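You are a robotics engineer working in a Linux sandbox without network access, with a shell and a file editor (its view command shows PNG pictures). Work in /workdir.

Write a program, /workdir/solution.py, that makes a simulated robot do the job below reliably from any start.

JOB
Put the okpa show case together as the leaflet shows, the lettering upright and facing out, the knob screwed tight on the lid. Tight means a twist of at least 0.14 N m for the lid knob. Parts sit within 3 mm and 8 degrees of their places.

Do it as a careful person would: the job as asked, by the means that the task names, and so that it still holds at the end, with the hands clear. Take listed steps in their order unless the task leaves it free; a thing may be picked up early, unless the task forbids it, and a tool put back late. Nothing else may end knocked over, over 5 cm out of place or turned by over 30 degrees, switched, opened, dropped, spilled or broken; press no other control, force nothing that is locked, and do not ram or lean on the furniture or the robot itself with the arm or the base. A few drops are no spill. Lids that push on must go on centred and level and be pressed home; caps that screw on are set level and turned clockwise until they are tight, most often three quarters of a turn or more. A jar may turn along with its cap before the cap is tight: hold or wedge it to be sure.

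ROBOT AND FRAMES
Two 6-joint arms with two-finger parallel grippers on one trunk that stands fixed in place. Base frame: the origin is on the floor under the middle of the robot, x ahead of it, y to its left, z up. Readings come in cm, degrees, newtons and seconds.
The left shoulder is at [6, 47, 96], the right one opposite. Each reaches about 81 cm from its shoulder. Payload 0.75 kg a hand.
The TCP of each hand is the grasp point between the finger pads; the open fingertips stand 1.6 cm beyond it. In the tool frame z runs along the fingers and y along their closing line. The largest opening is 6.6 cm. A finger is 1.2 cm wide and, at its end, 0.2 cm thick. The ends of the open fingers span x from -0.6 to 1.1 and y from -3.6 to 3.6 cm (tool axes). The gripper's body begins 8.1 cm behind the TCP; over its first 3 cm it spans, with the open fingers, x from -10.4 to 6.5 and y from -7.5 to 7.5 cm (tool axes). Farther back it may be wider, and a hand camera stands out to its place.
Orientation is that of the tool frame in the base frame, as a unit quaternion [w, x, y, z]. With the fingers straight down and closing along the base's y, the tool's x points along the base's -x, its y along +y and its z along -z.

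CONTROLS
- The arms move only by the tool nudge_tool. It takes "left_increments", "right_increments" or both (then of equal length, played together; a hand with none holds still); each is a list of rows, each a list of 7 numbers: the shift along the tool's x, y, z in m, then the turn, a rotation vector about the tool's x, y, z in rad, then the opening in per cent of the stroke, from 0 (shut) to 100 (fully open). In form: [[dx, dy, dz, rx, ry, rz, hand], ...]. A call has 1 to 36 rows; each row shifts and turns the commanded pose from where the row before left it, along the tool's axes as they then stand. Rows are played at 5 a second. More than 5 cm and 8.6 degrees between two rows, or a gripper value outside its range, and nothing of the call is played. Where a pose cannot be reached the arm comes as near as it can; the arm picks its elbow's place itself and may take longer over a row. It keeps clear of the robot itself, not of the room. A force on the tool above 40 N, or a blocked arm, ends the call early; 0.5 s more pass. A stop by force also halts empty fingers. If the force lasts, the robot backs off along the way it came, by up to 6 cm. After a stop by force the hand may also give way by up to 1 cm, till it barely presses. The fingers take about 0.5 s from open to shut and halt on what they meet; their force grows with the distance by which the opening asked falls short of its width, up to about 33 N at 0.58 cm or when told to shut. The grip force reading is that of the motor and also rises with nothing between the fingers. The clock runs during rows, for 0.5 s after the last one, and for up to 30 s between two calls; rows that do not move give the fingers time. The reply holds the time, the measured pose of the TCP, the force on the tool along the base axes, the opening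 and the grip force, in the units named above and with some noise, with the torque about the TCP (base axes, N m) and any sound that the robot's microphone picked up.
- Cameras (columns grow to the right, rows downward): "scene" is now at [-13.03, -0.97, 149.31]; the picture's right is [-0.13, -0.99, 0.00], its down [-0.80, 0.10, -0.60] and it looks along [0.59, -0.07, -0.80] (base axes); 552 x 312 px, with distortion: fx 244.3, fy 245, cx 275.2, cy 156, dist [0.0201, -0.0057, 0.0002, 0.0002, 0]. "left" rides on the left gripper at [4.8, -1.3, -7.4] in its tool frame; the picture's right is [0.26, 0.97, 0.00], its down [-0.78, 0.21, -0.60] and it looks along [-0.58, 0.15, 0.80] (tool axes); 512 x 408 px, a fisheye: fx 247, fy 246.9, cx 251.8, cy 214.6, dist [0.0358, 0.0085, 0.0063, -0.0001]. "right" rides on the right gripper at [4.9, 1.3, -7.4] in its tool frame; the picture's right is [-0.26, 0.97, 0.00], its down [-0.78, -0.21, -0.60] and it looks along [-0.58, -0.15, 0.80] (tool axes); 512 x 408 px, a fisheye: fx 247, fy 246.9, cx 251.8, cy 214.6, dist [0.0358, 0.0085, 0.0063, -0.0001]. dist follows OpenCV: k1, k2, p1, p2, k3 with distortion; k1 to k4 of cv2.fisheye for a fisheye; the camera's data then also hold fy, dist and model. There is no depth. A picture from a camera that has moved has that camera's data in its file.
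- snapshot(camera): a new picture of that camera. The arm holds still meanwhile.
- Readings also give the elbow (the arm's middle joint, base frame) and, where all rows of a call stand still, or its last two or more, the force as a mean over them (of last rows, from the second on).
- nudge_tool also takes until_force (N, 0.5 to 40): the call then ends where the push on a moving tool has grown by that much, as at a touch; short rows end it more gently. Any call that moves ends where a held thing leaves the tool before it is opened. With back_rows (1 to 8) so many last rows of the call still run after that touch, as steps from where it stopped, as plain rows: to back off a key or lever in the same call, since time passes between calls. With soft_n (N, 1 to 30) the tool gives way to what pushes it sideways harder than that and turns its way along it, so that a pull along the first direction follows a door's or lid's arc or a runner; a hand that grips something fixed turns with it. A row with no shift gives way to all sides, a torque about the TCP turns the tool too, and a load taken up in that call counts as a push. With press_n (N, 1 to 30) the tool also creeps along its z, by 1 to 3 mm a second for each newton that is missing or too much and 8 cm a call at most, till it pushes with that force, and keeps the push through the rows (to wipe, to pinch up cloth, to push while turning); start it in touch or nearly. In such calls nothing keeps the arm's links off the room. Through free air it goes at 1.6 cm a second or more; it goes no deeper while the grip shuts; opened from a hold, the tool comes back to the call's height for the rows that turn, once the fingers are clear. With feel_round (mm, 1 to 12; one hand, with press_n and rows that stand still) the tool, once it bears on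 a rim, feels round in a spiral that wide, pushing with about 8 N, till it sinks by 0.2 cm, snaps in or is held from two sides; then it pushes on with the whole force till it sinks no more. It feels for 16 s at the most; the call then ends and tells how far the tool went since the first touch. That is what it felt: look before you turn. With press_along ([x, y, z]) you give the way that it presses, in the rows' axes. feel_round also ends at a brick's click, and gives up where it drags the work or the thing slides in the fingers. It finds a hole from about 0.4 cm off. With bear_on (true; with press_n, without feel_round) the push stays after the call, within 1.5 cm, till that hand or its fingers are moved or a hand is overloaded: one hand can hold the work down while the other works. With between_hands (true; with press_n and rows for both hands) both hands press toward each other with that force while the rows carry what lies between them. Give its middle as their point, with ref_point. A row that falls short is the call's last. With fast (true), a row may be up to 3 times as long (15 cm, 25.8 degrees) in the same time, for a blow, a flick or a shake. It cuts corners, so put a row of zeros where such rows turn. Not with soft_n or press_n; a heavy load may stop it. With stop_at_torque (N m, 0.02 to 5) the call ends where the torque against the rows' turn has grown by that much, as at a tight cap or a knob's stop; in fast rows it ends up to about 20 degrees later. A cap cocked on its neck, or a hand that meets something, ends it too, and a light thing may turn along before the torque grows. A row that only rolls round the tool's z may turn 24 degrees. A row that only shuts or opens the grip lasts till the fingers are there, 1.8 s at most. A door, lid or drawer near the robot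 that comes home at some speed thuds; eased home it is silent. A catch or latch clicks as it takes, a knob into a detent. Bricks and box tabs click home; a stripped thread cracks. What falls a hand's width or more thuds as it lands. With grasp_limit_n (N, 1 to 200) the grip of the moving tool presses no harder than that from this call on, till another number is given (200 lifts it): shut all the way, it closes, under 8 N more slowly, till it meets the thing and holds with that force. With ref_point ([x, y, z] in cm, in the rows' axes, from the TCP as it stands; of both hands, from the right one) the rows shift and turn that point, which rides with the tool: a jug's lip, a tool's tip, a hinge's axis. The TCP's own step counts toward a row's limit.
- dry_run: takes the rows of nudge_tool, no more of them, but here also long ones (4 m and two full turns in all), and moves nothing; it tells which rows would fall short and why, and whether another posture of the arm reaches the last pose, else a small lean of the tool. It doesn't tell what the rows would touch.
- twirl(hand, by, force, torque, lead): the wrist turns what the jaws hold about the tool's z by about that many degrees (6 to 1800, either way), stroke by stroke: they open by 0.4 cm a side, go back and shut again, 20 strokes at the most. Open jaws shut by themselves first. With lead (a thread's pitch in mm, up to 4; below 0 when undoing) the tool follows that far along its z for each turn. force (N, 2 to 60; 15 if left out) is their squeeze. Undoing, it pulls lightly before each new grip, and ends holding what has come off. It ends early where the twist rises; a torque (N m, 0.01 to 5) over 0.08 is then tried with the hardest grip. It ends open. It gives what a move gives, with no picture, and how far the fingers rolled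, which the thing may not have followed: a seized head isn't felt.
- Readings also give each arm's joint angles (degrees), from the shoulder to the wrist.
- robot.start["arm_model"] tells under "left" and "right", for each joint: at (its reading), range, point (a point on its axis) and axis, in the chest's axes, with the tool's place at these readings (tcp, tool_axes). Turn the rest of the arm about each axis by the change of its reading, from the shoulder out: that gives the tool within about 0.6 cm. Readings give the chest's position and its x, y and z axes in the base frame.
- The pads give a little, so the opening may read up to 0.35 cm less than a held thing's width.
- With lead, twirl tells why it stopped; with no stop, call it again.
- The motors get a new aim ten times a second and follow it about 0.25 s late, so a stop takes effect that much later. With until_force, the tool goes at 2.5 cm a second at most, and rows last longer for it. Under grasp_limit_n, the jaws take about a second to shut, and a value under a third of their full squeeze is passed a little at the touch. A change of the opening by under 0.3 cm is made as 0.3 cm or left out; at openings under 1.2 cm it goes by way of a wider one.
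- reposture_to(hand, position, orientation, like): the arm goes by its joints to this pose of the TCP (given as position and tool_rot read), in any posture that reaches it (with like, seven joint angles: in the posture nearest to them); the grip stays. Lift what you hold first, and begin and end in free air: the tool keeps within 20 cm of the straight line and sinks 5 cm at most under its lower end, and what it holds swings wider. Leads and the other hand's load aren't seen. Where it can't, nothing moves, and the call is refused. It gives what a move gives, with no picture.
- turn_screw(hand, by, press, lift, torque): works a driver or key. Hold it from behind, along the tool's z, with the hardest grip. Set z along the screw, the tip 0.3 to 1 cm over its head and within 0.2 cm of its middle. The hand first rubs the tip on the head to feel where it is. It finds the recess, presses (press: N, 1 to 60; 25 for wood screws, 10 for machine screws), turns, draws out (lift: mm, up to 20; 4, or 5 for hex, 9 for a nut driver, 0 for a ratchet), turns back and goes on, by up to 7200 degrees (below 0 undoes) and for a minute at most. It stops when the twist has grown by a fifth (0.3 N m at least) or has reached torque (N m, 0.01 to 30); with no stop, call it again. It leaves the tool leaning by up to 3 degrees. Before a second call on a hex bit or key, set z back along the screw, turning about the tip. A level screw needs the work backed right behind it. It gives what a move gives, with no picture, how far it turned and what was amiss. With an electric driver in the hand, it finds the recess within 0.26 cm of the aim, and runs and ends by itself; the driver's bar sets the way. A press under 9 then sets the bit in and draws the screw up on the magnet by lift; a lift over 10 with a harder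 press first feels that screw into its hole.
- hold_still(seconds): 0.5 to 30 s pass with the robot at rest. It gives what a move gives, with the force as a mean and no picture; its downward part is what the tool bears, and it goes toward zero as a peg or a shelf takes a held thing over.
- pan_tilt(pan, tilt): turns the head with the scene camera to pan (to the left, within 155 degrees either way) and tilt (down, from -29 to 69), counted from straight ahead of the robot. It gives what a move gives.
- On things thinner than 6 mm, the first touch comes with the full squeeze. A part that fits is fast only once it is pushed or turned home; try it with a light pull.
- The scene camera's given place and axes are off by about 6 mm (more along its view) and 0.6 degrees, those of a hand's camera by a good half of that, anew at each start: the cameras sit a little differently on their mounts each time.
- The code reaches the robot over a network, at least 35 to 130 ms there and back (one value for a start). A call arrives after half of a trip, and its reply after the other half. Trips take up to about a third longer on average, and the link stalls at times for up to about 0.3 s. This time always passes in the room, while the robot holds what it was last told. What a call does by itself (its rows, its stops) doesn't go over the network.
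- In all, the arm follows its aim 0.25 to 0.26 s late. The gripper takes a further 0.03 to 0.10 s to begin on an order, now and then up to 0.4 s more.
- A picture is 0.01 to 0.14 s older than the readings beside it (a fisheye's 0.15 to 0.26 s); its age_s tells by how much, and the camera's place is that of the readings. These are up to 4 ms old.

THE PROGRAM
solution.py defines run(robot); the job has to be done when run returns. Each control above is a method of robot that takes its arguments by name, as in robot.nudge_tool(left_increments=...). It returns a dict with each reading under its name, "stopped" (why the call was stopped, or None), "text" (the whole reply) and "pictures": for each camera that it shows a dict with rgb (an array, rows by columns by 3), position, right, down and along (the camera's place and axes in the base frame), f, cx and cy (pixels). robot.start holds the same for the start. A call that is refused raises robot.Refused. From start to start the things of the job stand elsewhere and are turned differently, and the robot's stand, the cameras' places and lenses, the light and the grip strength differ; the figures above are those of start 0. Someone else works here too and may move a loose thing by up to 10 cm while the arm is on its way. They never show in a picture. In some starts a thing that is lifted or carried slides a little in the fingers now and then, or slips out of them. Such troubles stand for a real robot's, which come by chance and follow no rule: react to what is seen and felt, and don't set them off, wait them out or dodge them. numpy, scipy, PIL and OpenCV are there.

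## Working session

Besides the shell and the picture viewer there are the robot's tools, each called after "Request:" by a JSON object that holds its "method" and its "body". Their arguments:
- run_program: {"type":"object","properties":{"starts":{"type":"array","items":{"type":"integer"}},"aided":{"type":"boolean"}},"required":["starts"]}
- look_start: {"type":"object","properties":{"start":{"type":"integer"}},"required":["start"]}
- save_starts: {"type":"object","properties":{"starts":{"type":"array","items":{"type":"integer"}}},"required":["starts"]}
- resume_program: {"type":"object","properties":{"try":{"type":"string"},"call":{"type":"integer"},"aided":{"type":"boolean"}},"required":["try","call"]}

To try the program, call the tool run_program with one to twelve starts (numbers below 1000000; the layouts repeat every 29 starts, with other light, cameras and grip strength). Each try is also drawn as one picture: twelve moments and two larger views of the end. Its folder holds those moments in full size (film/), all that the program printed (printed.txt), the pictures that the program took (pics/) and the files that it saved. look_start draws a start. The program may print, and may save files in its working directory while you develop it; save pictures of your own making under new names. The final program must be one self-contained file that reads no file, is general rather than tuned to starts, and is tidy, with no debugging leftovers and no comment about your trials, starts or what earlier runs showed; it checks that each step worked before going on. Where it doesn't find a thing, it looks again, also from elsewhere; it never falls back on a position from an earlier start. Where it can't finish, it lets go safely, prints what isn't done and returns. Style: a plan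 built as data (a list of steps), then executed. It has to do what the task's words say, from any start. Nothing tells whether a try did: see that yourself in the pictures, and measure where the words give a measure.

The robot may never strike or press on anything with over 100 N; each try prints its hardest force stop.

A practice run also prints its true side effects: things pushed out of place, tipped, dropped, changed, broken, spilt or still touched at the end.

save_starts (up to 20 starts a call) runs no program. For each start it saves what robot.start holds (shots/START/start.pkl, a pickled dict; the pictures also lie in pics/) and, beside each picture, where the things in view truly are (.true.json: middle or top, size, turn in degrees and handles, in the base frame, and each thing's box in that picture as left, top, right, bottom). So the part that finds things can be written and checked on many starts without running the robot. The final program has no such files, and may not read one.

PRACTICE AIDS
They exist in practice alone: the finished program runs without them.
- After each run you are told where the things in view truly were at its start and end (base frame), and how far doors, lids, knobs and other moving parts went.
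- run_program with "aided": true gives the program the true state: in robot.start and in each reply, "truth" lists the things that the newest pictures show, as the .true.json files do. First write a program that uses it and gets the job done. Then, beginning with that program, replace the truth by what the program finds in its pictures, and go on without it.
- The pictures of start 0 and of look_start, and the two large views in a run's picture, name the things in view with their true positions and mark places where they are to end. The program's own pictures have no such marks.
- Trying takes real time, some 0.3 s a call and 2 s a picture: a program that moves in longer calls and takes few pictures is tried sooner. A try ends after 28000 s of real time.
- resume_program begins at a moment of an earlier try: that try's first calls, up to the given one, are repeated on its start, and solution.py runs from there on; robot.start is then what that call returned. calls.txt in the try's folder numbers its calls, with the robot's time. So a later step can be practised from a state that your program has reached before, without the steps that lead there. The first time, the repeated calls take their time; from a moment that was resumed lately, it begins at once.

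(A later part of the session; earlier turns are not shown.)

```bash
cd /workdir && cat src/c8_job.py
```

```text
# ------------------------------------------------------------------------------------- the workshop

RESTING, ASKEW = spread(0.7, 0.7, 0.02, 0.05, 0.05, 3), spread(0, 0, 0.2, 1, 1, 0)
IN_STAND, FALLEN, PROPPED = spread(0.1, 0.1, 0.1, 1, 1, 2), spread(0.2, 0.2, 0.3, 1, 1, 3), spread(0.3, 0.3, 0.15, 4, 4, 1)


class Part(Thing):
    """A part of the case.  Until it has a seat, it keeps where it was taken from and how far it has to rise to come free."""

    def __init__(self, world, name, parent, local, covariance, kind):
        super().__init__(world, name, parent, local, covariance, kind.shape)
        self.kind, self.seat, self.origin, self.rise = kind, None, (parent, local), kind.stand_depth
        self.alternatives, self.gripped, self.floor, self.tried = [], None, 0.0, Counter()
        self.fallen, self.votes = False, np.zeros(2)

    @property
    def held(self):
        return isinstance(self.parent, Arm)

    @property
    def stray(self):
        """A part may have slid between the pads; a standing pane can only have moved along its slots."""
        if self.held:
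            return seen_from(inv(self.local), spread(0.3, 0.01, 0.4, self.kind.give, 3, 0.3))
        if self.fallen:
            return FALLEN
        if self.alternatives and not self.tried:
            return PROPPED
        return Thing.stray if self.shape.screens else spread(0.3, 0.02, 0, 0, 0, 0.1)

    @property
    def screens(self):
        """In their rack the panes mirror each other too much to be seen through."""
        return self.shape.screens or self.shape.boxes * (self.parent is self.origin[0])

    def guesses(self, share):
        """A held part may have turned between the pads, or slid down as far as the floor of its seat."""
        out = list(self.alternatives)
        if self.held and share < CONVINCING:
            down, body = unit(-self.parent.pose[2, :3] * [1, 0, 1]), Space(boxes_of(self, np.eye(4)))
            starts = [shift(*slide * down) @ self.gripped for slide in np.arange(0, 5, 1.2)]
            starts += [self.local] * int(min(apart(start, self.local)[1] for start in starts) > 6)
            out += [turn('y', angle) @ start for start in starts for angle in self.kind.pivots
                    if body.distance(apply(inv(start), PAD[None])).min() < 0.1 and (self.parent.pose @ start)[2, 3] > self.floor - 0.6]
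        return out

    def orient(self, picture, camera):
        """Rolls the axes of a fallen post to where its grooves have been seen."""
        self.votes = self.votes + grooves(picture, inv(self.pose) @ camera.pose, self.world.solids(self.pose, self))
        print('  grooves', self.votes)  # DEV
        while self.votes.min() < 0:
            self.world.attach(self, self.parent, turn('z', 90))
            self.votes, self.gripped = self.votes[::-1] * [1, -1], self.local

    def flip(self):
        """A post is the same with its ends swapped."""
        self.world.attach(self, self.parent, POST_FLIP)
        self.votes, self.gripped = self.votes[::-1], self.local


@dataclass
class Transfer:
    """How a part gets into a seat of this depth: directly, or by way of a pose at which it changes hands."""
    part: Part
    base: Thing
    seat: np.ndarray
    depth: float
    pick: Hold
    place: Hold
    cost: float
    relay: np.ndarray | None = None

    def tool(self, height):
        """The tool pose that puts the part, as it sits in the hand, this high over its seat."""
        return shift(z=height) @ self.base.pose @ self.seat @ inv(self.part.local)

    def errors(self):
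        """Where each foot of the part is, counted from its place in the seat."""
        feet = np.c_[self.part.kind.feet, np.zeros(len(self.part.kind.feet))]
        return apply(inv(self.base.pose @ self.seat) @ self.part.pose, feet) - feet

    def beside(self, aside=(0, 0)):
        return np.abs(self.errors()[:, :2] - aside).max()

    def height(self):
        return self.errors()[:, 2].max()

    def clearance(self):
        return self.errors()[:, 2].min()

    def astray(self):
        return max(self.beside(), self.height())


class Workshop(Robot):
    """The robot with what it knows of the table, and its ways of moving about there."""

    def __init__(self, link):
        super().__init__(link)
        world = self.world
        self.table = Thing(world, 'table', None, shift(z=74), spread(0.001, 0.001, 0.4, 0.05, 0.05, 0.001), Shape([], [TABLE], []))
        self.plinth = Thing(world, 'plinth', self.table, np.eye(4), RESTING, plinth_shape())
        self.leaflet = Thing(world, 'leaflet', self.table, np.eye(4), RESTING, leaflet_shape())
        self.boards = [Thing(world, name, self.table, np.eye(4), RESTING, shape)
                       for name, shape in (('post board', post_board_shape()), ('pane board', pane_board_shape()))]
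        post, short, long = post_kind(), pane_kind(SHORT_PANE), pane_kind(LONG_PANE)
        self.posts = [Part(world, 'post', self.boards[0], stand, spread(0.05, 0.05, 0.02, 0.3, 0.3, 1), post) for stand in POST_STANDS]
        self.lettered, *self.short_panes, self.plain = self.panes = [
            Part(world, name, self.boards[1], stand, spread(0.15, 0.05, 0.02, 0.5, 0.05, 0.3), kind) for name, kind, stand
            in zip(('lettered pane', 'short pane', 'short pane', 'plain pane'), (long, short, short, long), PANE_STANDS)]
        self.frame, self.lid, self.knob = [Part(world, name, self.table, np.eye(4), RESTING, kind) for name, kind
                                           in (('top frame', frame_kind()), ('lid', lid_kind()), ('knob', knob_kind()))]
        self.parts, self.suspects = self.posts + self.panes + [self.frame, self.lid, self.knob], []
        self.front = self.facing = None

    def other(self, arm):
        return self.left if arm is self.right else self.right

    def space(self, without=(), arm=None):
        """Everything that stands or may stand about, the strips beside the boards, and the given arm with what it holds."""
        things = [self.table, self.plinth, self.leaflet, *self.boards, *[part for part in self.parts if not part.held]]
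        boxes = [box for thing in things if thing.present and thing not in without for box in boxes_of(thing)]
        boxes += [(board.pose, block(22, 22, 0, height, 21, (gap + 22) * side))
                  for board, side in zip(self.boards, (1, -1)) if board.present for gap, height in ((17, 5), (22, 13))]
        if arm is not None:
            boxes += arm_boxes(arm) + (boxes_of(arm.held) if arm.held and arm.held not in without else [])
        return Space(boxes + self.suspects + [(np.eye(4), PLATFORM)])

    def home(self, arm):
        return shift(30, 40 * arm.side, 106) @ pointing(-25 * arm.side, 10)

    def load(self, arm):
        """Points on the held part in the tool's frame, and below them the room that it needs if it slides."""
        if arm.held is None:
            return None
        points = apply(arm.held.local, arm.held.shape.points(2.0))
        return np.vstack([points, points - 1.5 * arm.pose[2, :3]])

    def drive(self, arm, goal, margins=(2.5, 1.0)):
        opening, space = arm.opening if arm.held else max(arm.opening, arm.grip * STROKE / 100), self.space(arm=self.other(arm))
        waypoints = next(filter(None, (route(arm, goal, space, opening, self.load(arm), margin) for margin in margins)), None)
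        if waypoints is None:
            raise NoWay(f'no clear way for the {arm.name} arm')
        self.follow({arm: [q for leg in zip(waypoints, waypoints[1:]) for q in paced(leg, arm.side, 2.5 if arm.held else 3.5)]})

    def park(self, arm):
        if apart(arm.pose, self.home(arm))[0] > 3:
            self.drive(arm, self.home(arm))

    def travel(self, arm, goal):
        """Goes to a true tool pose by a clear way; the other arm steps aside if it has to."""
        other = self.other(arm)
        if other.held is None and Space(arm_boxes(other)).room(arm, [arm.posture(goal)], STROKE, self.load(arm))[0] < 3:
            self.park(other)
        try:
            self.drive(arm, goal, (2.5,))
        except NoWay:
            if other.held is None:
                self.park(other)
            self.drive(arm, goal)

    def holds(self, kind, grasps, rest, rise, space, drops=(0.0,), leans=(0.0,)):
        """All holds with these grasps on a part at a resting pose, by arm and number of the grasp."""
        found = {}
        for arm, (i, (grasp, _)), lean in itertools.product(self.arms, enumerate(grasps), leans):
            if not (lean and (arm, i) in found and found[arm, i].cost < 1.5):
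                way = hold(arm, kind, grasp, rest, rise, space, drops, lean)
                if way is not None and ((arm, i) not in found or way.cost < found[arm, i].cost):
                    found[arm, i] = way
        return found

    def transfer(self, part, base, seats, depth):
        """The best way to bring a part, from where it rests or from the hand, to one of these seats; with no base, into the other hand."""
        kind, space, grasps = part.kind, self.space([part]), part.kind.grasps
        if part.held:
            grasps = grasps + [(inv(part.local), 0.0)]
            picks = {(part.parent, len(grasps) - 1): Hold(part.parent, inv(part.local), 0.0, PARTING)}
        else:
            picks = self.holds(kind, grasps, part.pose, part.rise + 1, space, leans=kind.leans)
        costs = [cost + part.tried[grasp.tobytes()] for grasp, cost in grasps]
        places = [(seat, key, place) for seat in seats
                  for key, place in self.holds(kind, grasps, base.pose @ seat, depth + HOVER, space, kind.drops).items()]
        best = min((Transfer(part, base, seat, depth, picks[key], place, costs[key[1]] + picks[key].cost + place.cost)
                    for seat, key, place in places if key in picks), key=lambda option: option.cost, default=None)
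        if base is None:
            places = [(None, (arm, k), Hold(arm, grasp, 0.0, PARTING)) for arm in self.arms for k, (grasp, _) in enumerate(grasps)]
        relays = [(RELAY_COST + 0.6 * costs[i] + pick.cost + costs[k] + place.cost, k, seat, pick, place)
                  for (arm, i), pick in picks.items() for seat, (taker, k), place in places if arm is not taker and k < len(kind.grasps)]
        tries = 0
        for cost, k, seat, pick, place in sorted(relays, key=lambda relay: relay[0]):
            if tries > 60 or (best is not None and best.cost < cost):
                break
            if sharing(kind, pick.grasp)[k]:
                tries, at = tries + 1, meeting(kind, pick, place, space, part.fallen)
                if at is not None:
                    return Transfer(part, base, seat, depth, pick, place, cost, at)
        return best

    def goal_for_plinth(self):
        """Each part goes in best by the arm that fetches it; the panes' rack leaves only some of their grasps free."""
        def job(part, seat, side, relay, direct=None, turns=(0,)):
            seat, steep = shift(z=part.kind.seat_depth + HOVER) @ seat, [way for way in part.kind.grasps if way[0][2, 2] < -0.6]
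            return [(side, steep if direct is None else direct, seat @ turn('z', angle), 0) for angle in turns] + [(-side, steep, seat, relay)]

        def free(pane):
            picks = self.holds(pane.kind, pane.kind.grasps, pane.pose, pane.rise + 1, self.space([pane]))
            return [pane.kind.grasps[i] for arm, i in picks if arm is self.right]

        lid_seat, knob, short = FRAME_SEAT @ LID_SEAT, self.knob, self.short_panes[0]
        jobs = [job(post, seat, 1, RELAY_COST) for post, seat in zip(self.posts, POST_SEATS)]
        jobs += [job(short, seat, -1, 2 * RELAY_COST, free(short), (0, 180)) for seat in SHORT_SEATS]
        jobs += [job(self.plain, seat, -1, RELAY_COST) for seat in LONG_SEATS]
        jobs += [job(self.frame, FRAME_SEAT, 1, np.inf), job(self.lid, lid_seat, -1, np.inf),
                 job(knob, lid_seat @ KNOB_SEAT, 1, np.inf)]
        from_above = upright(knob.kind.grasps)[:1]
        jobs += 3 * [[(side, from_above, shift(z=2) @ lid_seat @ KNOB_SEAT, extra) for side, extra in ((1, 0), (-1, 0.7))]]
        return work_place(self.plinth, self.boards, self.front, self.facing, jobs)


# ------------------------------------------------------------------------------------------ looking

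class Observer(Workshop):
    """Finds the things and keeps track of them."""

    def __init__(self, link):
        super().__init__(link)
        self.patterns = {self.boards[0]: BOARD_PATTERN, self.boards[1]: PANE_BOARD_PATTERN, self.plinth: PLINTH_PATTERN,
                         self.frame: FRAME_PATTERN, self.leaflet: LEAFLET_PATTERN, self.lid: LID_PATTERN, self.knob: KNOB_PATTERN}
        self.lookalikes = {self.frame: [self.plinth], self.leaflet: [self.plinth], self.lid: [self.plinth, self.leaflet],
                           self.knob: [self.leaflet, self.lettered]}
        self.wanted, self.earlier = set(self.patterns), None
        for thing in self.wanted:
            thing.lost = True

    def regard(self, arm, *focus):
        return self.recognise(*self.snapshot(arm), *focus)

    def recognise(self, picture, camera, *focus):
        """Matches a picture first to the large things and then to those in focus; returns what was seen."""
        large = [thing for thing in (self.plinth, *self.boards, self.frame, self.lid) if thing.present and thing not in focus]
        large.sort(key=lambda thing: -self.world.in_view(picture, camera, thing))
        seen = [thing for thing in large + list(focus) if self.world.observe(picture, camera, thing)]
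        for post in self.posts:
            if post.fallen and post in seen:
                post.orient(picture, camera)
        return seen

    def watch(self, arm, points, face, anew, busy=()):
        """Brings an arm's camera to where it sees these points, square to a face if there is one, clear of the other arm's coming tool poses."""
        worker, points, here = self.other(arm), np.array(points), arm.camera.pose[:3, 3]
        boxes = [box for tool in busy for box in arm_boxes(worker, worker.posture(tool))]
        spaces, target = (self.space(arm=worker), Space(boxes)), points.mean(0)
        solids = self.world.solids(without=arm)
        fingers = [ConvexHull(finger_corners(STROKE, side)).equations for side in (1, -1)]
        toward = heading(pose(np.c_[target - shoulder(arm.side), Y, Z]))
        options = []
        for tool in [arm.pose] + [shift(*target) @ pointing(toward + swing, tilt) @ shift(2, 0, -distance)
                                  for swing in range(-80, 81, 20) for tilt in (15, 30, 45, 60, 72) for distance in (13, 18, 24, 31)]:
            cost = strain(arm, arm.posture(tool))[0] if stretch(tool, arm.side) < REACH else np.inf
            if np.isfinite(cost):
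                eye, local = (tool @ arm.camera.local)[:3, 3], apply(inv(tool), points)
                ahead = unit(apply(inv(arm.camera.local), local))[:, 2] > np.cos(np.radians(44))
                seen = ahead & ~hidden(points, eye, solids) & ~hidden(local, arm.camera.local[:3, 3], fingers)
                aslant = 3 * max(0.0, 0.8 - abs(unit(eye - target) @ face))
                moving = 2 * (np.linalg.norm(eye - here) < 9) if anew else 0.15 * bool(options)
                options.append((aslant + 0.3 * cost + np.linalg.norm(eye - target) / 20 + 3 * (1 - seen.mean()) + moving, tool))
        arm.grip = 100.0
        for _, tool in sorted(options, key=lambda option: option[0]):
            if min(space.room(arm, [arm.posture(tool)], STROKE)[0] for space in spaces) > 3:
                if apart(tool, arm.pose)[0] > 0.5 or arm.opening < STROKE - 0.5:
                    self.travel(arm, tool)
                return

    def behold(self, arm, part, anew=False):
        """Takes a free arm's camera to a part and looks at it."""
        points = apply(part.pose, 1.02 * part.shape.points(8) + 0.1 * Z)
        self.watch(arm, points, part.pose[:3, :3] @ part.kind.face, anew)
        return part in self.regard(arm, part)

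    def nearest_arm(self, thing):
        return self.left if thing.pose[1, 3] > 0 else self.right

    def examine(self, part):
        """Looks closely, from two sides, at a part whose place is only roughly known."""
        arm = self.nearest_arm(part)
        seen = [self.behold(arm, part, anew) for anew in (False, True)]
        part.alternatives = []
        if not any(seen):
            part.lost = True
            self.miss(part)

    def miss(self, thing):
        """The thing has to be searched for."""
        self.wanted.add(thing)
        self.world.loosen(thing, spread(0.7, 0.7, 0, 0, 0, 3))
        raise Trouble(f'the {thing.name} is not where it was')

    def lose(self, part):
        """Notes a part as dropped; the frame, the lid and the knob are first looked for straight below."""
        self.world.attach(part, self.table)
        part.rise = part.kind.stand_depth
        if part in self.patterns:
            below = self.supports(part).rest(flat(*part.local[:2, 3], 0, heading(part.local)), self.patterns[part].sole)
            self.world.put(part, self.table, below, RESTING + 2 * ASKEW)
            part.alternatives = [below @ flat(x, y, 0, 0) for x, y in circle(1.5, 6)]
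        else:
            part.lost = True
            self.wanted.add(part)

    def on_table(self, boxes):
        return [(inv(self.table.pose) @ at, box) for at, box in boxes]

    def supports(self, thing):
        """What the thing may lie on: a large part on the boards or on top of the case, a small one on anything flat."""
        if thing is self.knob or thing in self.posts:
            boxes = [box for other in (*self.boards, self.plinth, self.frame, self.lid) if other.present for box in boxes_of(other)]
        else:
            boxes = [boxes_of(board)[0] for board in self.boards if board.present and thing in self.parts]
        if thing in self.parts and all(post.seat is not None for post in self.posts):
            boxes.append((self.plinth.pose @ FRAME_SEAT, block(*CASE_HALF, 0, FRAME_SOCKET if thing is self.frame else FRAME_HEIGHT)))
        return Heights(self.on_table(boxes))

    def locate(self, thing, survey, camera):
        """Searches a picture for a thing by its pattern."""
        pattern, heights, (xs, ys) = self.patterns[thing], self.supports(thing), TABLE_AREA
        if thing in self.boards:
            ys = ys[ys > 0] if thing is self.boards[0] else ys[ys < 0]
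        ignore = [box for other in self.lookalikes.get(thing, []) if other.present for box in boxes_of(other)]
        found = survey.search(pattern, xs, ys, heights, self.on_table(ignore))
        print('  locate', thing.name, [(P6(place), '%.2f' % score) for place, score in found])  # DEV
        if not found:
            return
        place = found[0][0]
        if abs(wrap(heading(place) - heading(thing.pose))) > 90:
            place = place @ turn('z', 180)
        local = heights.rest(place, pattern.sole)
        self.world.put(thing, self.table, local, RESTING + ASKEW * (local[2, 2] < 0.9999) + spread(5, 5, 0, 0, 0, 0))
        self.world.fuse(thing, camera, inv(camera.pose) @ thing.pose, np.diag([1.5, 1.5, 0, 0, 0, 0]))
        self.wanted.discard(thing)
        if thing is self.knob:
            thing.alternatives = [survey.along_sight(place, height) for height in (0, BOARD_TOP, RACK_TOP)]
            thing.alternatives += [survey.along_sight(place, 0.6) @ turn('z', way) @ turn('y', 22) for way in range(0, 360, 60)]

    def traces(self, post, survey):
        """Near where a post was dropped, its stand and each change in the picture give poses that it may have, with their spreads."""
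        survey.compare(self.earlier)
        heights, (x, y, _) = self.supports(post), apply(post.pose, POST_LENGTH / 2 * Z)
        xs, ys = np.arange(max(x - 20, self.front - 2), x + 20), np.arange(y - 20, y + 20)
        stand = inv(self.table.pose) @ post.origin[0].pose @ post.origin[1]
        ignore = boxes_of(post, stand) + self.on_table(arm_boxes(self.left) + arm_boxes(self.right))
        if np.hypot(*stand[:2, 3] - (x, y)) < 5:
            yield [(stand @ turn('z', roll), spread(0.1, 0.1, 0.1, 3, 3, 2)) for roll in range(0, 360, 90)]
        for _ in range(3):
            lying = survey.search(LYING_PATTERN, xs, ys, heights, ignore, 7)
            print('  trace', *['%s %.2f' % (P6(place)[[0, 1, 2, 5]], score) for place, score in lying])  # DEV
            if not lying:
                return
            rests = [heights.rest(place @ shift(0, aside), LYING_PATTERN.sole) for place, _ in lying for aside in (0, 1, -1, 2, -2)]
            starts = [(rest @ side, seen_from(inv(side), spread(1, 0.5, 0.12, 4, 1, 4)))
                      for rest in rests for side in POST_LYING @ turn('z', np.arange(0, 360, 90))]
            for foot, _ in survey.search(STANDING_PATTERN, xs, ys, heights, ignore):
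                starts += [(survey.along_sight(foot, height) @ turn('z', roll), spread(0.7, 0.7, 0.2, 1, 1, 10))
                           for height in (0, 0.75, PLINTH_TOP) for roll in range(0, 360, 20)]
            yield starts
            ignore += boxes_of(post, rests[0] @ POST_LYING)

    def identify(self, post, starts):
        """Looks from three sides whether the post is near one of these poses on the table."""
        places, views = [self.table.pose @ at for at, _ in starts], []
        ends = np.vstack([apply(place, [2 * Z, POST_LENGTH * Z]) for place in places[::8]])
        arm = self.left if ends[:, 1].mean() > 0 else self.right
        self.suspects = [(place, block(1.5, 1.5, 0, POST_LENGTH)) for place in places[::9] if place[2, 2] > 0.9]
        for face in ((-1, 0, 0), (-0.7, 0.7, 0), (-0.7, -0.7, 0)):
            self.watch(arm, ends, 0.85 * places[0][:3, :3] @ face, bool(views))
            picture, camera = self.snapshot(arm)
            self.recognise(picture, camera)
            views.append((picture, inv(self.table.pose) @ camera.pose, self.world.solids(self.table.pose)))
        evidence, at, votes = max((pin_down(post.shape, views, *start) for start in starts), key=lambda fit: fit[0])
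        print('  pinned %.1f' % evidence, apply(at, [0, 0, 7.75]), at[:3, 2], votes, [(t['centre'], t['yaw'], t['tilt']) for t in tr(self.link, post)])  # DEV
        self.suspects = []
        if evidence > 28:
            self.world.put(post, self.table, at, FALLEN)
            post.fallen, post.votes = True, votes
        return evidence > 28

    def retrace(self, part, survey):
        """Finds a post or pane that has been dropped.  A pane is too clear to be found elsewhere than in its slots."""
        self.lose(part)
        if part in self.panes:
            self.world.put(part, *part.origin, IN_STAND)
        elif not any(self.identify(part, starts) for starts in list(self.traces(part, survey))):
            raise Trouble('the post that was dropped is not to be found')
        self.wanted.discard(part)

    def search(self, arm):
        picture, camera = self.snapshot(arm)
        survey = Survey(picture, inv(self.table.pose) @ camera.pose, self.front)
        self.front = survey.front
        for thing in [thing for thing in self.patterns if thing in self.wanted]:
            self.locate(thing, survey, camera)
        self.recognise(picture, camera)
        return survey

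    def survey(self):
        """With the arms out of the way and the hands open, searches for what is wanted."""
        for arm in self.arms:
            arm.grip = 0.0 if arm.held else 100.0
            self.park(arm)
        survey = self.search(None)
        for part in self.wanted.intersection(self.posts + self.panes):
            self.retrace(part, survey)
        if not any(post.fallen for post in self.posts):
            self.earlier = survey.picture

    def lookouts(self):
        return [(arm, shift(x, y * arm.side, 100) @ pointing(-35 * arm.side, tilt))
                for x, y, tilt in ((38, 22, 15), (48, 38, 10), (52, 12, 20)) for arm in self.arms]

    def require(self, *things):
        """Makes sure that these things are found, with the hands' cameras if the scene camera does not show them."""
        for arm, tool in self.lookouts():
            if not all(thing.present for thing in things) and arm.held is None:
                self.travel(arm, tool)
                self.regard(arm)
                self.search(arm)
        for thing in things:
            if not thing.present:
                raise Trouble(f'the {thing.name} is nowhere to be seen')

    def scout(self):
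        """Finds the things, and learns from them how far the hands truly are from their readings."""
        for arm in self.arms:
            above = shift(z=max(0.0, 106 - arm.pose[2, 3])) @ arm.pose
            self.follow({arm: paced([arm.joints, arm.posture(above), arm.posture(self.home(arm))], arm.side)})
        self.turn_head(0, 50)
        self.front = None
        self.survey()
        for arm, tool in self.lookouts()[:2]:
            self.regard(arm)
            self.travel(arm, tool)
            if len(self.regard(arm)) < 2:
                self.wanted.update(self.patterns)
                arm.forget()
                raise Trouble(f'the {arm.name} hand does not see the table as expected')
        self.require(self.plinth, self.leaflet, *self.boards)
        self.front = Survey(self.earlier, inv(self.table.pose) @ self.scene_camera.pose).front
        self.facing = heading(self.plinth.pose)
```

```bash
cd /workdir && cat src/c9_skills.py
```

```text
# ----------------------------------------------------------------------------------------- handling

ASIDES = [(0, 0), (0, 0), (0, 0.15), (0, -0.15), (0.15, 0), (-0.15, 0), (0, 0)]
LET_GO, IN_GROOVES = spread(0.12, 0.12, 0.3, 1.2, 1.2, 1.5), spread(0.12, 0.04, 0.3, 0.2, 1, 0.3)
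LEANING, LAID_IN = spread(0.12, 0.12, 0.06, 2.5, 2.5, 1.5), spread(0.1, 0.1, 0.03, 0.1, 0.1, 0.5)
FINGERTIP, FINGER_ASIDES = np.array([0.35, 0, 1.56]), [(0.1, 0), (0.55, 0), (0.3, 0.45), (0.3, -0.45), (-0.4, 0)]
WRIST_ROLL, LIGHT_GRIP, HARDEST_GRIP = 140, 12, 200
SNUG, TIGHT = 0.1, 0.4  # N m as read, with the wrist's own friction on top of the twist


class Assembler(Observer):
    """The skills: fetching, handing over, setting in and screwing."""

    def holding(self, arm, part):
        return abs(arm.opening - part.kind.width + 0.08) < min(0.45, part.kind.width / 2)

    def approach(self, part, way):
        """Brings the open fingers round a part, looking as they near it; a pane shows only by what it stands in."""
        arm, expected = way.arm, part.pose
        arm.grip = 100 * part.kind.gape(way.lean) / STROKE
        for move, share in ((self.travel, 1), (self.reach, 0.4)):
            move(arm, way.tool(part.pose) @ exp(share * log(way.exit)))
            seen = self.regard(arm, part)
            if not (part.held or part in seen or (part in self.panes and (share < 1 or part.parent in seen))):
                self.miss(part.parent if share == 1 and part.parent in self.boards and part.parent not in seen else part)
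            if np.any(np.greater(apart(expected, part.pose), (2, 15))):
                raise Trouble(f'the {part.name} is not placed as it seemed')
        self.settle(arm, way.tool(part.pose))
        print('  at grasp', D6(way.tool(part.pose), arm.pose), S6(self.world.doubt(arm, part)))  # DEV

    def grab(self, part, way):
        arm, kind = way.arm, part.kind
        self.approach(part, way)
        self.set_grip(arm, 0)
        if not self.holding(arm, part):
            self.release(arm, kind.gape(way.lean), way.exit)
            if part.held:
                raise Trouble(f'the second hand did not get hold of the {part.name}')
            self.miss(part)
        self.world.attach(part, arm)
        self.world.loosen(part, seen_from(inv(part.local), spread(0.04, 0.5, 0.04, 3, 0.7, 3)))
        squared = np.diag([0, 0.03 ** -2, 0, np.radians(kind.give) ** -2, 0, np.radians(kind.give) ** -2])
        self.world.fuse(arm, part, way.grasp, squared)
        arm.held, part.gripped, part.floor, part.alternatives = part, part.local, self.table.pose[2, 3], []

    def release(self, arm, width, way):
        self.set_grip(arm, width)
        arm.held = None
        self.glide(arm, arm.pose @ way)

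    def recheck(self, arm, viewers, doubt=1.0):
        """Makes sure that the part is still in hand and measures anew how it sits there; returns what was seen."""
        part = arm.held
        if not self.holding(arm, part):
            raise Trouble(f'the {part.name} has slipped out')
        before = part.local  # DEV
        self.world.loosen(part, seen_from(inv(part.local), spread(0.1, 0.01, 0.15, part.kind.give, 1.5, 0.3) * doubt ** 2))
        seen = [thing for viewer in viewers for thing in self.regard(viewer, part)]
        print('  in hand moved', D6(inv(before), inv(part.local)), S6(self.world.doubt(arm, part)), arm.opening)  # DEV
        return seen

    def as_planned(self, way):
        part = way.arm.held
        distance, angle = apart(way.grasp, inv(part.local))
        if distance > 0.9 or angle > 7:
            raise Trouble(f'the {part.name} has shifted in the fingers')

    def fetch(self, part, way):
        """Takes a part and lifts it clear; one that slides and stays in its stand is let go again."""
        arm, parent = way.arm, part.parent
        self.grab(part, way)
        start, local = part.pose, inv(parent.pose) @ part.pose
        if parent is self.table and not part.fallen:
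            part.origin = parent, local
        self.glide(arm, raised(arm, shift(z=part.rise + 1) @ arm.pose, 2.5), 0.5)
        self.recheck(arm, [arm])
        lifted = (part.pose - start)[2, 3]
        if lifted < part.rise + 0.2:
            self.press(arm, shift(z=-lifted) @ arm.pose)
            self.world.put(part, parent, local, IN_STAND)
            self.release(arm, part.kind.gape(way.lean), way.exit)
            raise Trouble(f'the {part.name} did not come free')
        self.as_planned(way)

    def hand_over(self, move):
        part, giver, taker = move.part, move.pick.arm, move.place.arm
        self.travel(giver, move.relay @ inv(part.local))
        self.recheck(giver, [giver])
        if not self.behold(taker, part):
            self.behold(taker, part, anew=True)
        self.as_planned(move.pick)
        self.grab(part, replace(move.place, exit=PARTING))
        self.release(giver, part.kind.opening, PARTING)
        self.recheck(taker, self.arms)

    def attend(self, move, anew):
        """Brings the camera of the free hand to bear on the seat."""
        kind, seat = move.part.kind, move.base.pose @ move.seat
        busy = [move.tool(height) @ way for height in (0, move.depth / 2, move.depth) for way in (np.eye(4), move.place.exit) if move.part.held]
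        self.watch(self.other(move.place.arm), apply(seat, kind.sights), seat[:3, :3] @ kind.face, anew, busy)

    def bring(self, move):
        """Holds the part over its seat, with the other hand's camera on the spot."""
        part, arm = move.part, move.place.arm
        self.travel(arm, raised(arm, move.tool(move.depth + HOVER), 2.0))
        part.floor = (move.base.pose @ move.seat)[2, 3]
        for anew in (False, True):
            self.attend(move, anew)
            seen = self.recheck(arm, (arm, self.other(arm)), 2.0)
            if part in seen and move.base in seen + [self.table]:
                break
        if move.base not in seen + [self.table]:
            self.miss(move.base)
        self.as_planned(move.place)

    def enter(self, move, aside, strict):
        """Lines the part up while it comes down, then dips it; tells whether it went in or met the rim."""
        arm, depth = move.place.arm, move.depth
        helper, offset = self.other(arm), shift(*(move.base.pose @ move.seat)[:3, :2] @ np.array(aside))
        self.glide(arm, offset @ move.tool(depth + 1.0), 0.4)
        self.recheck(arm, (arm, helper), 0.7)
        self.as_planned(move.place)
        for height in (0.7, 0.5, 0.35, 0.3, 0.3):
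            self.glide(arm, offset @ move.tool(depth + height), 0.3)
            self.regard(arm, move.part)
            print('   line', D6(move.base.pose @ move.seat, move.part.pose))  # DEV
            if height < 0.6 and move.beside(aside) < 0.12:
                break
        for dip, felt, seen in [(1.2, 0.25, 0.4 if strict else -1)] if depth < 1 else [(0.9, 0.25, 0.3), (1.8, 1.0, 0.8)]:
            self.press(arm, shift(z=depth - dip - move.height()) @ arm.pose if dip > 1.5 else offset @ move.tool(depth - dip), 0.3)
            print('  felt', D6(move.base.pose @ move.seat, move.part.pose), '%.2f' % (move.height() - depth), arm.force)  # DEV
            if move.height() > depth - felt:
                return False
            self.world.loosen(arm, arm.stray / 4)
            self.recheck(arm, [helper], 1.5)
            print('  dip', D6(move.base.pose @ move.seat, move.part.pose), '%.2f %.2f' % (move.beside(), move.height() - depth), arm.force)  # DEV
            if move.height() > depth - seen:
                return False
        return True

    def glazing(self, move):
        return move.part in self.panes and move.base is self.plinth

    def splayed(self, move):
        """Whether the posts at a pane's ends lean apart, as they do when an end has missed its groove."""
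        posts, splays = sorted(self.posts, key=lambda post: apart(post.local, move.seat)[0])[:2], []
        for look in range(4):
            if look:
                self.attend(move, True)
            picture, camera = self.snapshot(self.other(move.place.arm))
            fits = [self.world.measure(picture, camera, post, post.local) for post in posts]
            print('  fits', [fit and float(round(fit.share, 2)) for fit in fits])  # DEV
            if all(fit is not None and fit.good for fit in fits):
                first, second = (apply(inv(fit.camera), [0 * Z, POST_LENGTH * Z]) for fit in fits)
                feet, tops = np.linalg.norm(first - second, axis=1)
                print('  splay %.2f' % (tops - feet), move.part.held, [(t['centre'], t['tilt']) for p in posts for t in tr(self.link, p)])  # DEV
                splays.append(tops - feet)
                if splays[-1] < 0.75 or len(splays) == 2:
                    break
        return min(splays, default=0) >= 0.75

    def lower(self, move, strict):
        """Takes a part that has entered down to its seat; tells whether it got there."""
        arm, last = move.place.arm, move.place.drop - 0.7
        for height in (10, 7.5, 5, 2.3) if self.glazing(move) else (last,):
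            self.press(arm, move.tool(height), 0.6)
            print('  down', height, D6(move.base.pose @ move.seat, move.part.pose), arm.force)  # DEV
            if move.depth > 1 and move.height() > max(height, 0) + 0.9:
                return False
        if self.glazing(move):
            if strict and self.splayed(move):
                return False
            self.press(arm, move.tool(max(last, 0.3)), 0.6)
        return True

    def insert(self, move):
        arm = move.place.arm
        for attempt, aside in enumerate(ASIDES):
            if self.enter(move, aside, attempt < 2) and self.lower(move, attempt < 5):
                return
            self.press(arm, shift(z=move.depth + 1.2 - move.clearance()) @ arm.pose, 0.6)
        raise Trouble(f'the {move.part.name} does not go in')

    def confirm(self, move):
        """Looks whether a part that was let go sits in its seat."""
        part, arm = move.part, move.place.arm
        if self.glazing(move) and self.splayed(move):
            self.world.put(part, move.base, shift(z=1.2) @ move.seat, IN_GROOVES)
            part.rise = move.depth - 1
            raise Trouble(f'the {part.name} is wedged between the posts')
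        opaque, leeway = part not in self.panes, 0.45 * max(1.0, move.depth)
        part.alternatives = [move.seat @ shift(z=np.clip(move.depth, 0.8, 1.8))] * opaque
        sightings, needed = sum(part in self.regard(viewer, part) for viewer in (self.other(arm), arm)), 2 if opaque else 1
        for viewer in (self.other(arm), arm):
            if sightings < needed or (opaque and move.astray() > 0.9 * leeway):
                sightings += self.behold(viewer, part, True)
        print('  left', sightings, D6(move.seat, part.local), S6(self.world.doubt(part, move.base)))  # DEV
        part.alternatives, part.rise = [], max(move.depth - move.clearance(), 0.5)
        if sightings < needed:
            self.lose(part)
            raise Trouble(f'the {part.name} is not to be seen in its place')
        if (opaque and move.astray() > leeway) or (part.fallen and apart(move.seat, part.local)[1] > 45):
            raise Trouble(f'the {part.name} does not sit right')
        part.fallen = False

    def take_up(self, move):
        print(describe(move))  # DEV
        if not move.part.held:
            move.part.tried[move.pick.grasp.tobytes()] += 0.5
            self.fetch(move.part, move.pick)
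        if move.relay is not None:
            self.hand_over(move)

    def carry_out(self, move):
        part, arm = move.part, move.place.arm
        self.take_up(move)
        self.bring(move)
        try:
            self.insert(move)
            self.press(arm, arm.pose)
        except Trouble:
            self.take(self.link.hold_still(seconds=1))
            if self.holding(arm, part):
                raise
        self.world.put(part, move.base, move.seat, IN_GROOVES if self.glazing(move) else LET_GO)
        self.release(arm, part.kind.opening, move.place.exit)
        self.confirm(move)

    def set_back(self, part):
        """Returns the part in hand to where it was taken from."""
        parent, local = part.origin
        move = self.transfer(part, parent, [local @ turn('z', angle) for angle in ((0, 90, 180, 270) if part in self.posts else (0,))],
                             part.kind.stand_depth)
        if move is None:
            raise Trouble(f'no way to set the {part.name} back')
        self.carry_out(move)

    def choose(self, parts, base, places, turns):
        """The handiest transfer of one of these parts to the first place that has one; a fallen post may go in with either end."""
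        def handiest(place):
            moves = [self.transfer(part, base, [place @ turn('z', angle) for angle in turns], part.kind.seat_depth) for part in parts]
            return min(filter(None, moves), key=lambda move: move.cost, default=None)

        for place in places:
            move = handiest(place)
            if parts[0].fallen:
                parts[0].flip()
                other = handiest(place)
                if other is not None and (move is None or other.cost < move.cost):
                    return other
                parts[0].flip()
            if move is not None:
                return move
        return None

    def fit(self, parts, base, places, turns):
        """Builds one of these parts into the free place that is farthest from where they are kept."""
        loose = [part for part in parts if part.seat is None]
        if base in self.wanted or not any(part.held for part in loose):
            self.survey()
        self.require(base, *loose)
        loose = [part for part in loose if part.held or part.fallen or part.parent is base][:1] or loose
        for part in [part for part in loose if part.alternatives]:
            self.examine(part)
        free = [place for place in places if all(part.seat is None or part.parent is not base or apart(place, part.seat)[0] > 1 for part in self.parts)]
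        free.sort(key=lambda place: -np.linalg.norm((base.pose @ place)[:3, 3] - shoulder(1 if parts is self.posts else -1)))
        move = self.choose(loose, base, free, turns)
        if move is None and loose[0].fallen and (detour := self.transfer(loose[0], None, [], 0)):
            self.take_up(detour)
            move = self.choose(loose, base, free, turns)
        if move is None:
            if loose[0].held:
                self.set_back(loose[0])
            raise Trouble(f'no way to bring the {loose[0].name} to its place')
        self.carry_out(move)
        self.build_in(move)

    def build_in(self, move):
        part = move.part
        part.seat = move.seat
        self.patterns.pop(part, None)
        self.world.put(part, move.base, move.seat, LEANING if part in self.posts + self.panes else LAID_IN)
        if part is self.frame:
            self.patterns.pop(self.plinth, None)
        if part in self.posts:
            self.plinth.shape = replace(self.plinth.shape, edges=self.plinth.shape.edges + [edge.moved(move.seat) for edge in part.shape.edges])

    def clasp(self, way, roll, force):
        """Grips the knob with the wrist at this roll, and leans on it lightly so that the lid stays in its frame."""
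        arm, knob = way.arm, self.knob
        self.set_grip(arm, knob.kind.opening)
        self.roll(arm, roll - arm.roll(arm.joints), 24)
        self.world.loosen(knob, spread(0.02, 0.02, 0.08, 0, 0, 0))
        self.world.loosen(self.plinth, spread(0.1, 0.1, 0, 0, 0, 1))
        self.regard(arm, knob)
        tool = way.tool(knob.pose)
        self.settle(arm, tool @ turn('z', roll - arm.roll(arm.posture(tool))))
        self.set_grip(arm, 0, grasp_limit_n=force)
        print('  clasp', arm.opening, P6(knob.local)[:3], [(t['centre'], t['yaw'], t['tilt']) for p in (knob, self.lid, self.plinth) for t in tr(self.link, p)])  # DEV
        if not self.holding(arm, knob):
            self.release(arm, STROKE, way.exit)
            raise Trouble('the fingers missed the knob')
        self.press(arm, shift(z=-0.3) @ arm.pose)

    def wrench(self, way):
        """Turns the knob bit by bit with the hardest grip; tells whether the wrist met the tight twist."""
        arm = way.arm
        self.clasp(way, min(arm.roll(arm.joints), WRIST_ROLL - 45), HARDEST_GRIP)
        for _ in range(30):
            self.roll(arm, 1.5, 1.5)
            print('  twist %.2f' % arm.twist, arm.opening)  # DEV
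            if arm.twist > TIGHT:
                return True
        return False

    def tighten(self):
        """Runs the knob down its thread with long, light strokes, and pulls it tight where they meet resistance."""
        knob, lid = self.knob, self.lid
        ways = self.holds(knob.kind, upright(knob.kind.grasps), knob.pose, 0, self.space([knob])).values()
        if not ways:
            raise Trouble('the knob is out of reach from above')
        way = min(ways, key=lambda way: way.cost + abs(way.arm.roll(way.arm.posture(way.tool(knob.pose)))) / 100)
        arm, tight = way.arm, False
        self.park(self.other(arm))
        self.approach(knob, way)
        for stroke in range(10):
            self.clasp(way, -WRIST_ROLL, LIGHT_GRIP)
            resisted = self.roll(arm, 2 * WRIST_ROLL, 14, stop_at_torque=SNUG)
            print('stroke', resisted, arm.roll(arm.joints), '%.2f' % arm.twist)  # DEV
            if (resisted or stroke > 5) and (tight := self.wrench(way)):
                break
        self.release(arm, STROKE, way.exit)
        if not tight:
            raise Trouble('the knob does not get tight')
        lid.alternatives = [lid.seat @ shift(z=0.8)]
        self.regard(arm, lid)
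        print('screwed', D6(lid.seat, lid.local), P6(knob.local)[:3], [(t['centre'], t['yaw'], t['tilt']) for p in (knob, self.lid, self.plinth) for t in tr(self.link, p)])  # DEV
        if apart(lid.seat, lid.local)[0] > 0.5:
            raise Trouble('the lid has left its frame')

    def socket_grips(self, goal):
        """For each arm a tool pose, in the plinth's frame, with the shut fingers' tip square in the mouth of a socket."""
        space, options = self.space([self.plinth]), {}
        for arm, corner in itertools.product(self.arms, CORNERS):
            mouth = self.plinth.pose @ shift(*SOCKET_AT * corner, PLINTH_TOP)
            toward = heading(pose(np.c_[mouth[:3, 3] - shoulder(arm.side), Y, Z]))
            for tilt, swing in itertools.product(range(10, 41, 5), (0, -20, 20)):
                square = wrap(toward + swing - heading(mouth), 90)
                tool = shift(*mouth[:3, 3]) @ pointing(toward + swing, tilt, square) @ shift(*-FINGERTIP)
                postures = [arm.posture(shift(z=height) @ tool) for height in (-1, 5)]
                arrival = arm.posture(shift(*apply(goal @ inv(self.plinth.pose), mouth[:3, 3]) - mouth[:3, 3] - Z) @ tool)
                cost = strain(arm, postures).max() + min(strain(arm, arrival)[0], 6) + (tilt / 25) ** 2 + abs(swing) / 100
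                if stretch(shift(z=5) @ tool, arm.side) < REACH and space.room(arm, postures, 0).min() > 0:
                    options.setdefault(arm, []).append((cost, corner, tool))
        pairs = sorted(itertools.product(*[options.get(arm, []) for arm in self.arms]), key=lambda pair: pair[0][0] + pair[1][0])
        for (_, corner, left), (_, other, right) in pairs:
            coming = [self.right.posture(shift(z=height) @ right) for height in (0, 5)]
            if corner != other and Space(arm_boxes(self.left, self.left.posture(left))).room(self.right, coming, 0).min() > 1.5:
                return {self.left: inv(self.plinth.pose) @ left, self.right: inv(self.plinth.pose) @ right}
        raise Trouble('the plinth is out of reach')

    def sink(self, arm, grip):
        """Puts the shut fingers' tip into a socket and returns it in the plinth's frame; from the rim it tries to each side."""
        for aside in FINGER_ASIDES:
            mouth = self.plinth.pose @ grip @ shift(*aside)
            self.settle(arm, mouth @ shift(z=-0.6))
            self.press(arm, mouth @ shift(z=1.1))
            tip = apply(inv(self.plinth.pose) @ arm.pose, FINGERTIP)
            print('  tip', tip, aside)  # DEV
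            if tip[2] < PLINTH_TOP - 0.4:
                return tip
            self.press(arm, mouth @ shift(z=-1.5))
        raise Trouble('a fingertip does not go into its socket')

    def draw_plinth(self):
        """Slides the plinth, with a fingertip of each hand in a socket, to where both arms reach all of its seats."""
        if self.wanted:
            self.survey()
        plinth, goal = self.plinth, self.goal_for_plinth()
        if np.all(np.less(apart(plinth.pose, goal), (1.5, 4))):
            return
        grips = self.socket_grips(goal)
        for arm, grip in grips.items():
            arm.grip = 0.0
            (self.travel if arm is self.left else self.drive)(arm, shift(z=5) @ plinth.pose @ grip)
            for back in (2.0, 1.2):
                if plinth not in self.regard(arm):
                    self.miss(plinth)
                self.glide(arm, plinth.pose @ grip @ shift(z=-back))
        tips = {arm: self.sink(arm, grip) for arm, grip in grips.items()}
        self.play({arm: arm.aims([arm.posture(shift(*apply(at, tip) - apply(plinth.pose, tip)) @ arm.pose)
                                  for at in between(plinth.pose, goal, 0.8, 2)]) for arm, tip in tips.items()})
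        self.world.put(plinth, self.table, inv(self.table.pose) @ goal, RESTING)
        self.follow({arm: arm.line(shift(z=4) @ arm.pose @ shift(z=-2)) for arm in grips})
        if not any([plinth in self.regard(arm) for arm in grips]):
            self.miss(plinth)
        print('plinth', P6(goal), P6(plinth.pose))  # DEV
        if not np.all(np.less(apart(plinth.pose, goal), (2, 6))):
            raise Trouble('the plinth did not follow the fingers')

    def recover(self):
        """Notes what has been dropped, and draws empty hands back from what they are close to."""
        self.take(self.link.hold_still(seconds=1))
        for arm in self.arms:
            self.world.loosen(arm, arm.stray)
            if arm.held and not self.holding(arm, arm.held):
                self.lose(arm.held)
                arm.held = None
            if arm.held is None and self.space().room(arm, [arm.joints], arm.opening)[0] < 1:
                self.press(arm, raised(arm, arm.pose @ shift(z=-3), 3), 0.8)

    def withdraw(self):
        """Lets go of what is in hand, back in its stand or else set down, and takes the hands clear."""
        self.recover()
        for arm in self.arms:
            if arm.held:
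                with contextlib.suppress(Trouble):
                    self.set_back(arm.held)
        for arm in self.arms:
            if arm.held:
                part = arm.held
                self.press(arm, shift(z=-self.space([part]).drop(apply(part.pose, part.shape.points()))) @ arm.pose, 0.8)
                self.world.attach(part, self.table)
                self.release(arm, part.kind.opening, PARTING)
        for arm in self.arms:
            self.park(arm)


# ----------------------------------------------------------------------------------------- the plan

@dataclass
class Step:
    task: str
    action: callable
    arguments: tuple = ()
    attempts: int = 9


def plan(job):
    plinth, either_way = job.plinth, (0, 180)
    return [Step('find the parts', job.scout, attempts=3),
            Step('draw the plinth within reach', job.draw_plinth),
            *[Step(f'stand post {n} in the plinth', job.fit, (job.posts, plinth, POST_SEATS, (0,))) for n in (1, 2, 3, 4)],
            *[Step(f'slide in short pane {n}', job.fit, (job.short_panes, plinth, SHORT_SEATS, either_way)) for n in (1, 2)],
            Step('slide in the plain long pane', job.fit, ([job.plain], plinth, LONG_SEATS, either_way)),
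            Step('slide in the lettered pane, lettering outward', job.fit, ([job.lettered], plinth, LONG_SEATS, (0,))),
            Step('set the top frame on the posts', job.fit, ([job.frame], plinth, [FRAME_SEAT], either_way)),
            Step('lay the lid in the frame', job.fit, ([job.lid], job.frame, [LID_SEAT], either_way)),
            Step('set the knob on the stud', job.fit, ([job.knob], job.lid, [KNOB_SEAT], range(0, 360, 72))),
            Step('screw the knob tight', job.tighten, attempts=5)]


def execute(job, step):
    """Tries a step until its own checks pass; tells whether they did."""
    for attempt in range(step.attempts):
        try:
            if attempt:
                job.recover()
            step.action(*step.arguments)
            done(job, step)  # DEV
            return True
        except (Trouble, ValueError, job.link.Refused) as trouble:
            print(f'{step.task}: {trouble}')
            troubled(job, step, trouble)  # DEV
    return False


def run(robot):
    job = Assembler(robot)
    steps = plan(job)
    while steps and execute(job, steps[0]):
        steps.pop(0)
    try:
        job.withdraw()
    except (Trouble, ValueError, robot.Refused) as trouble:
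        print(f'take the hands clear: {trouble}')
    print('Not done: ' + '; '.join(step.task for step in steps) if steps else 'The show case is together.')
```

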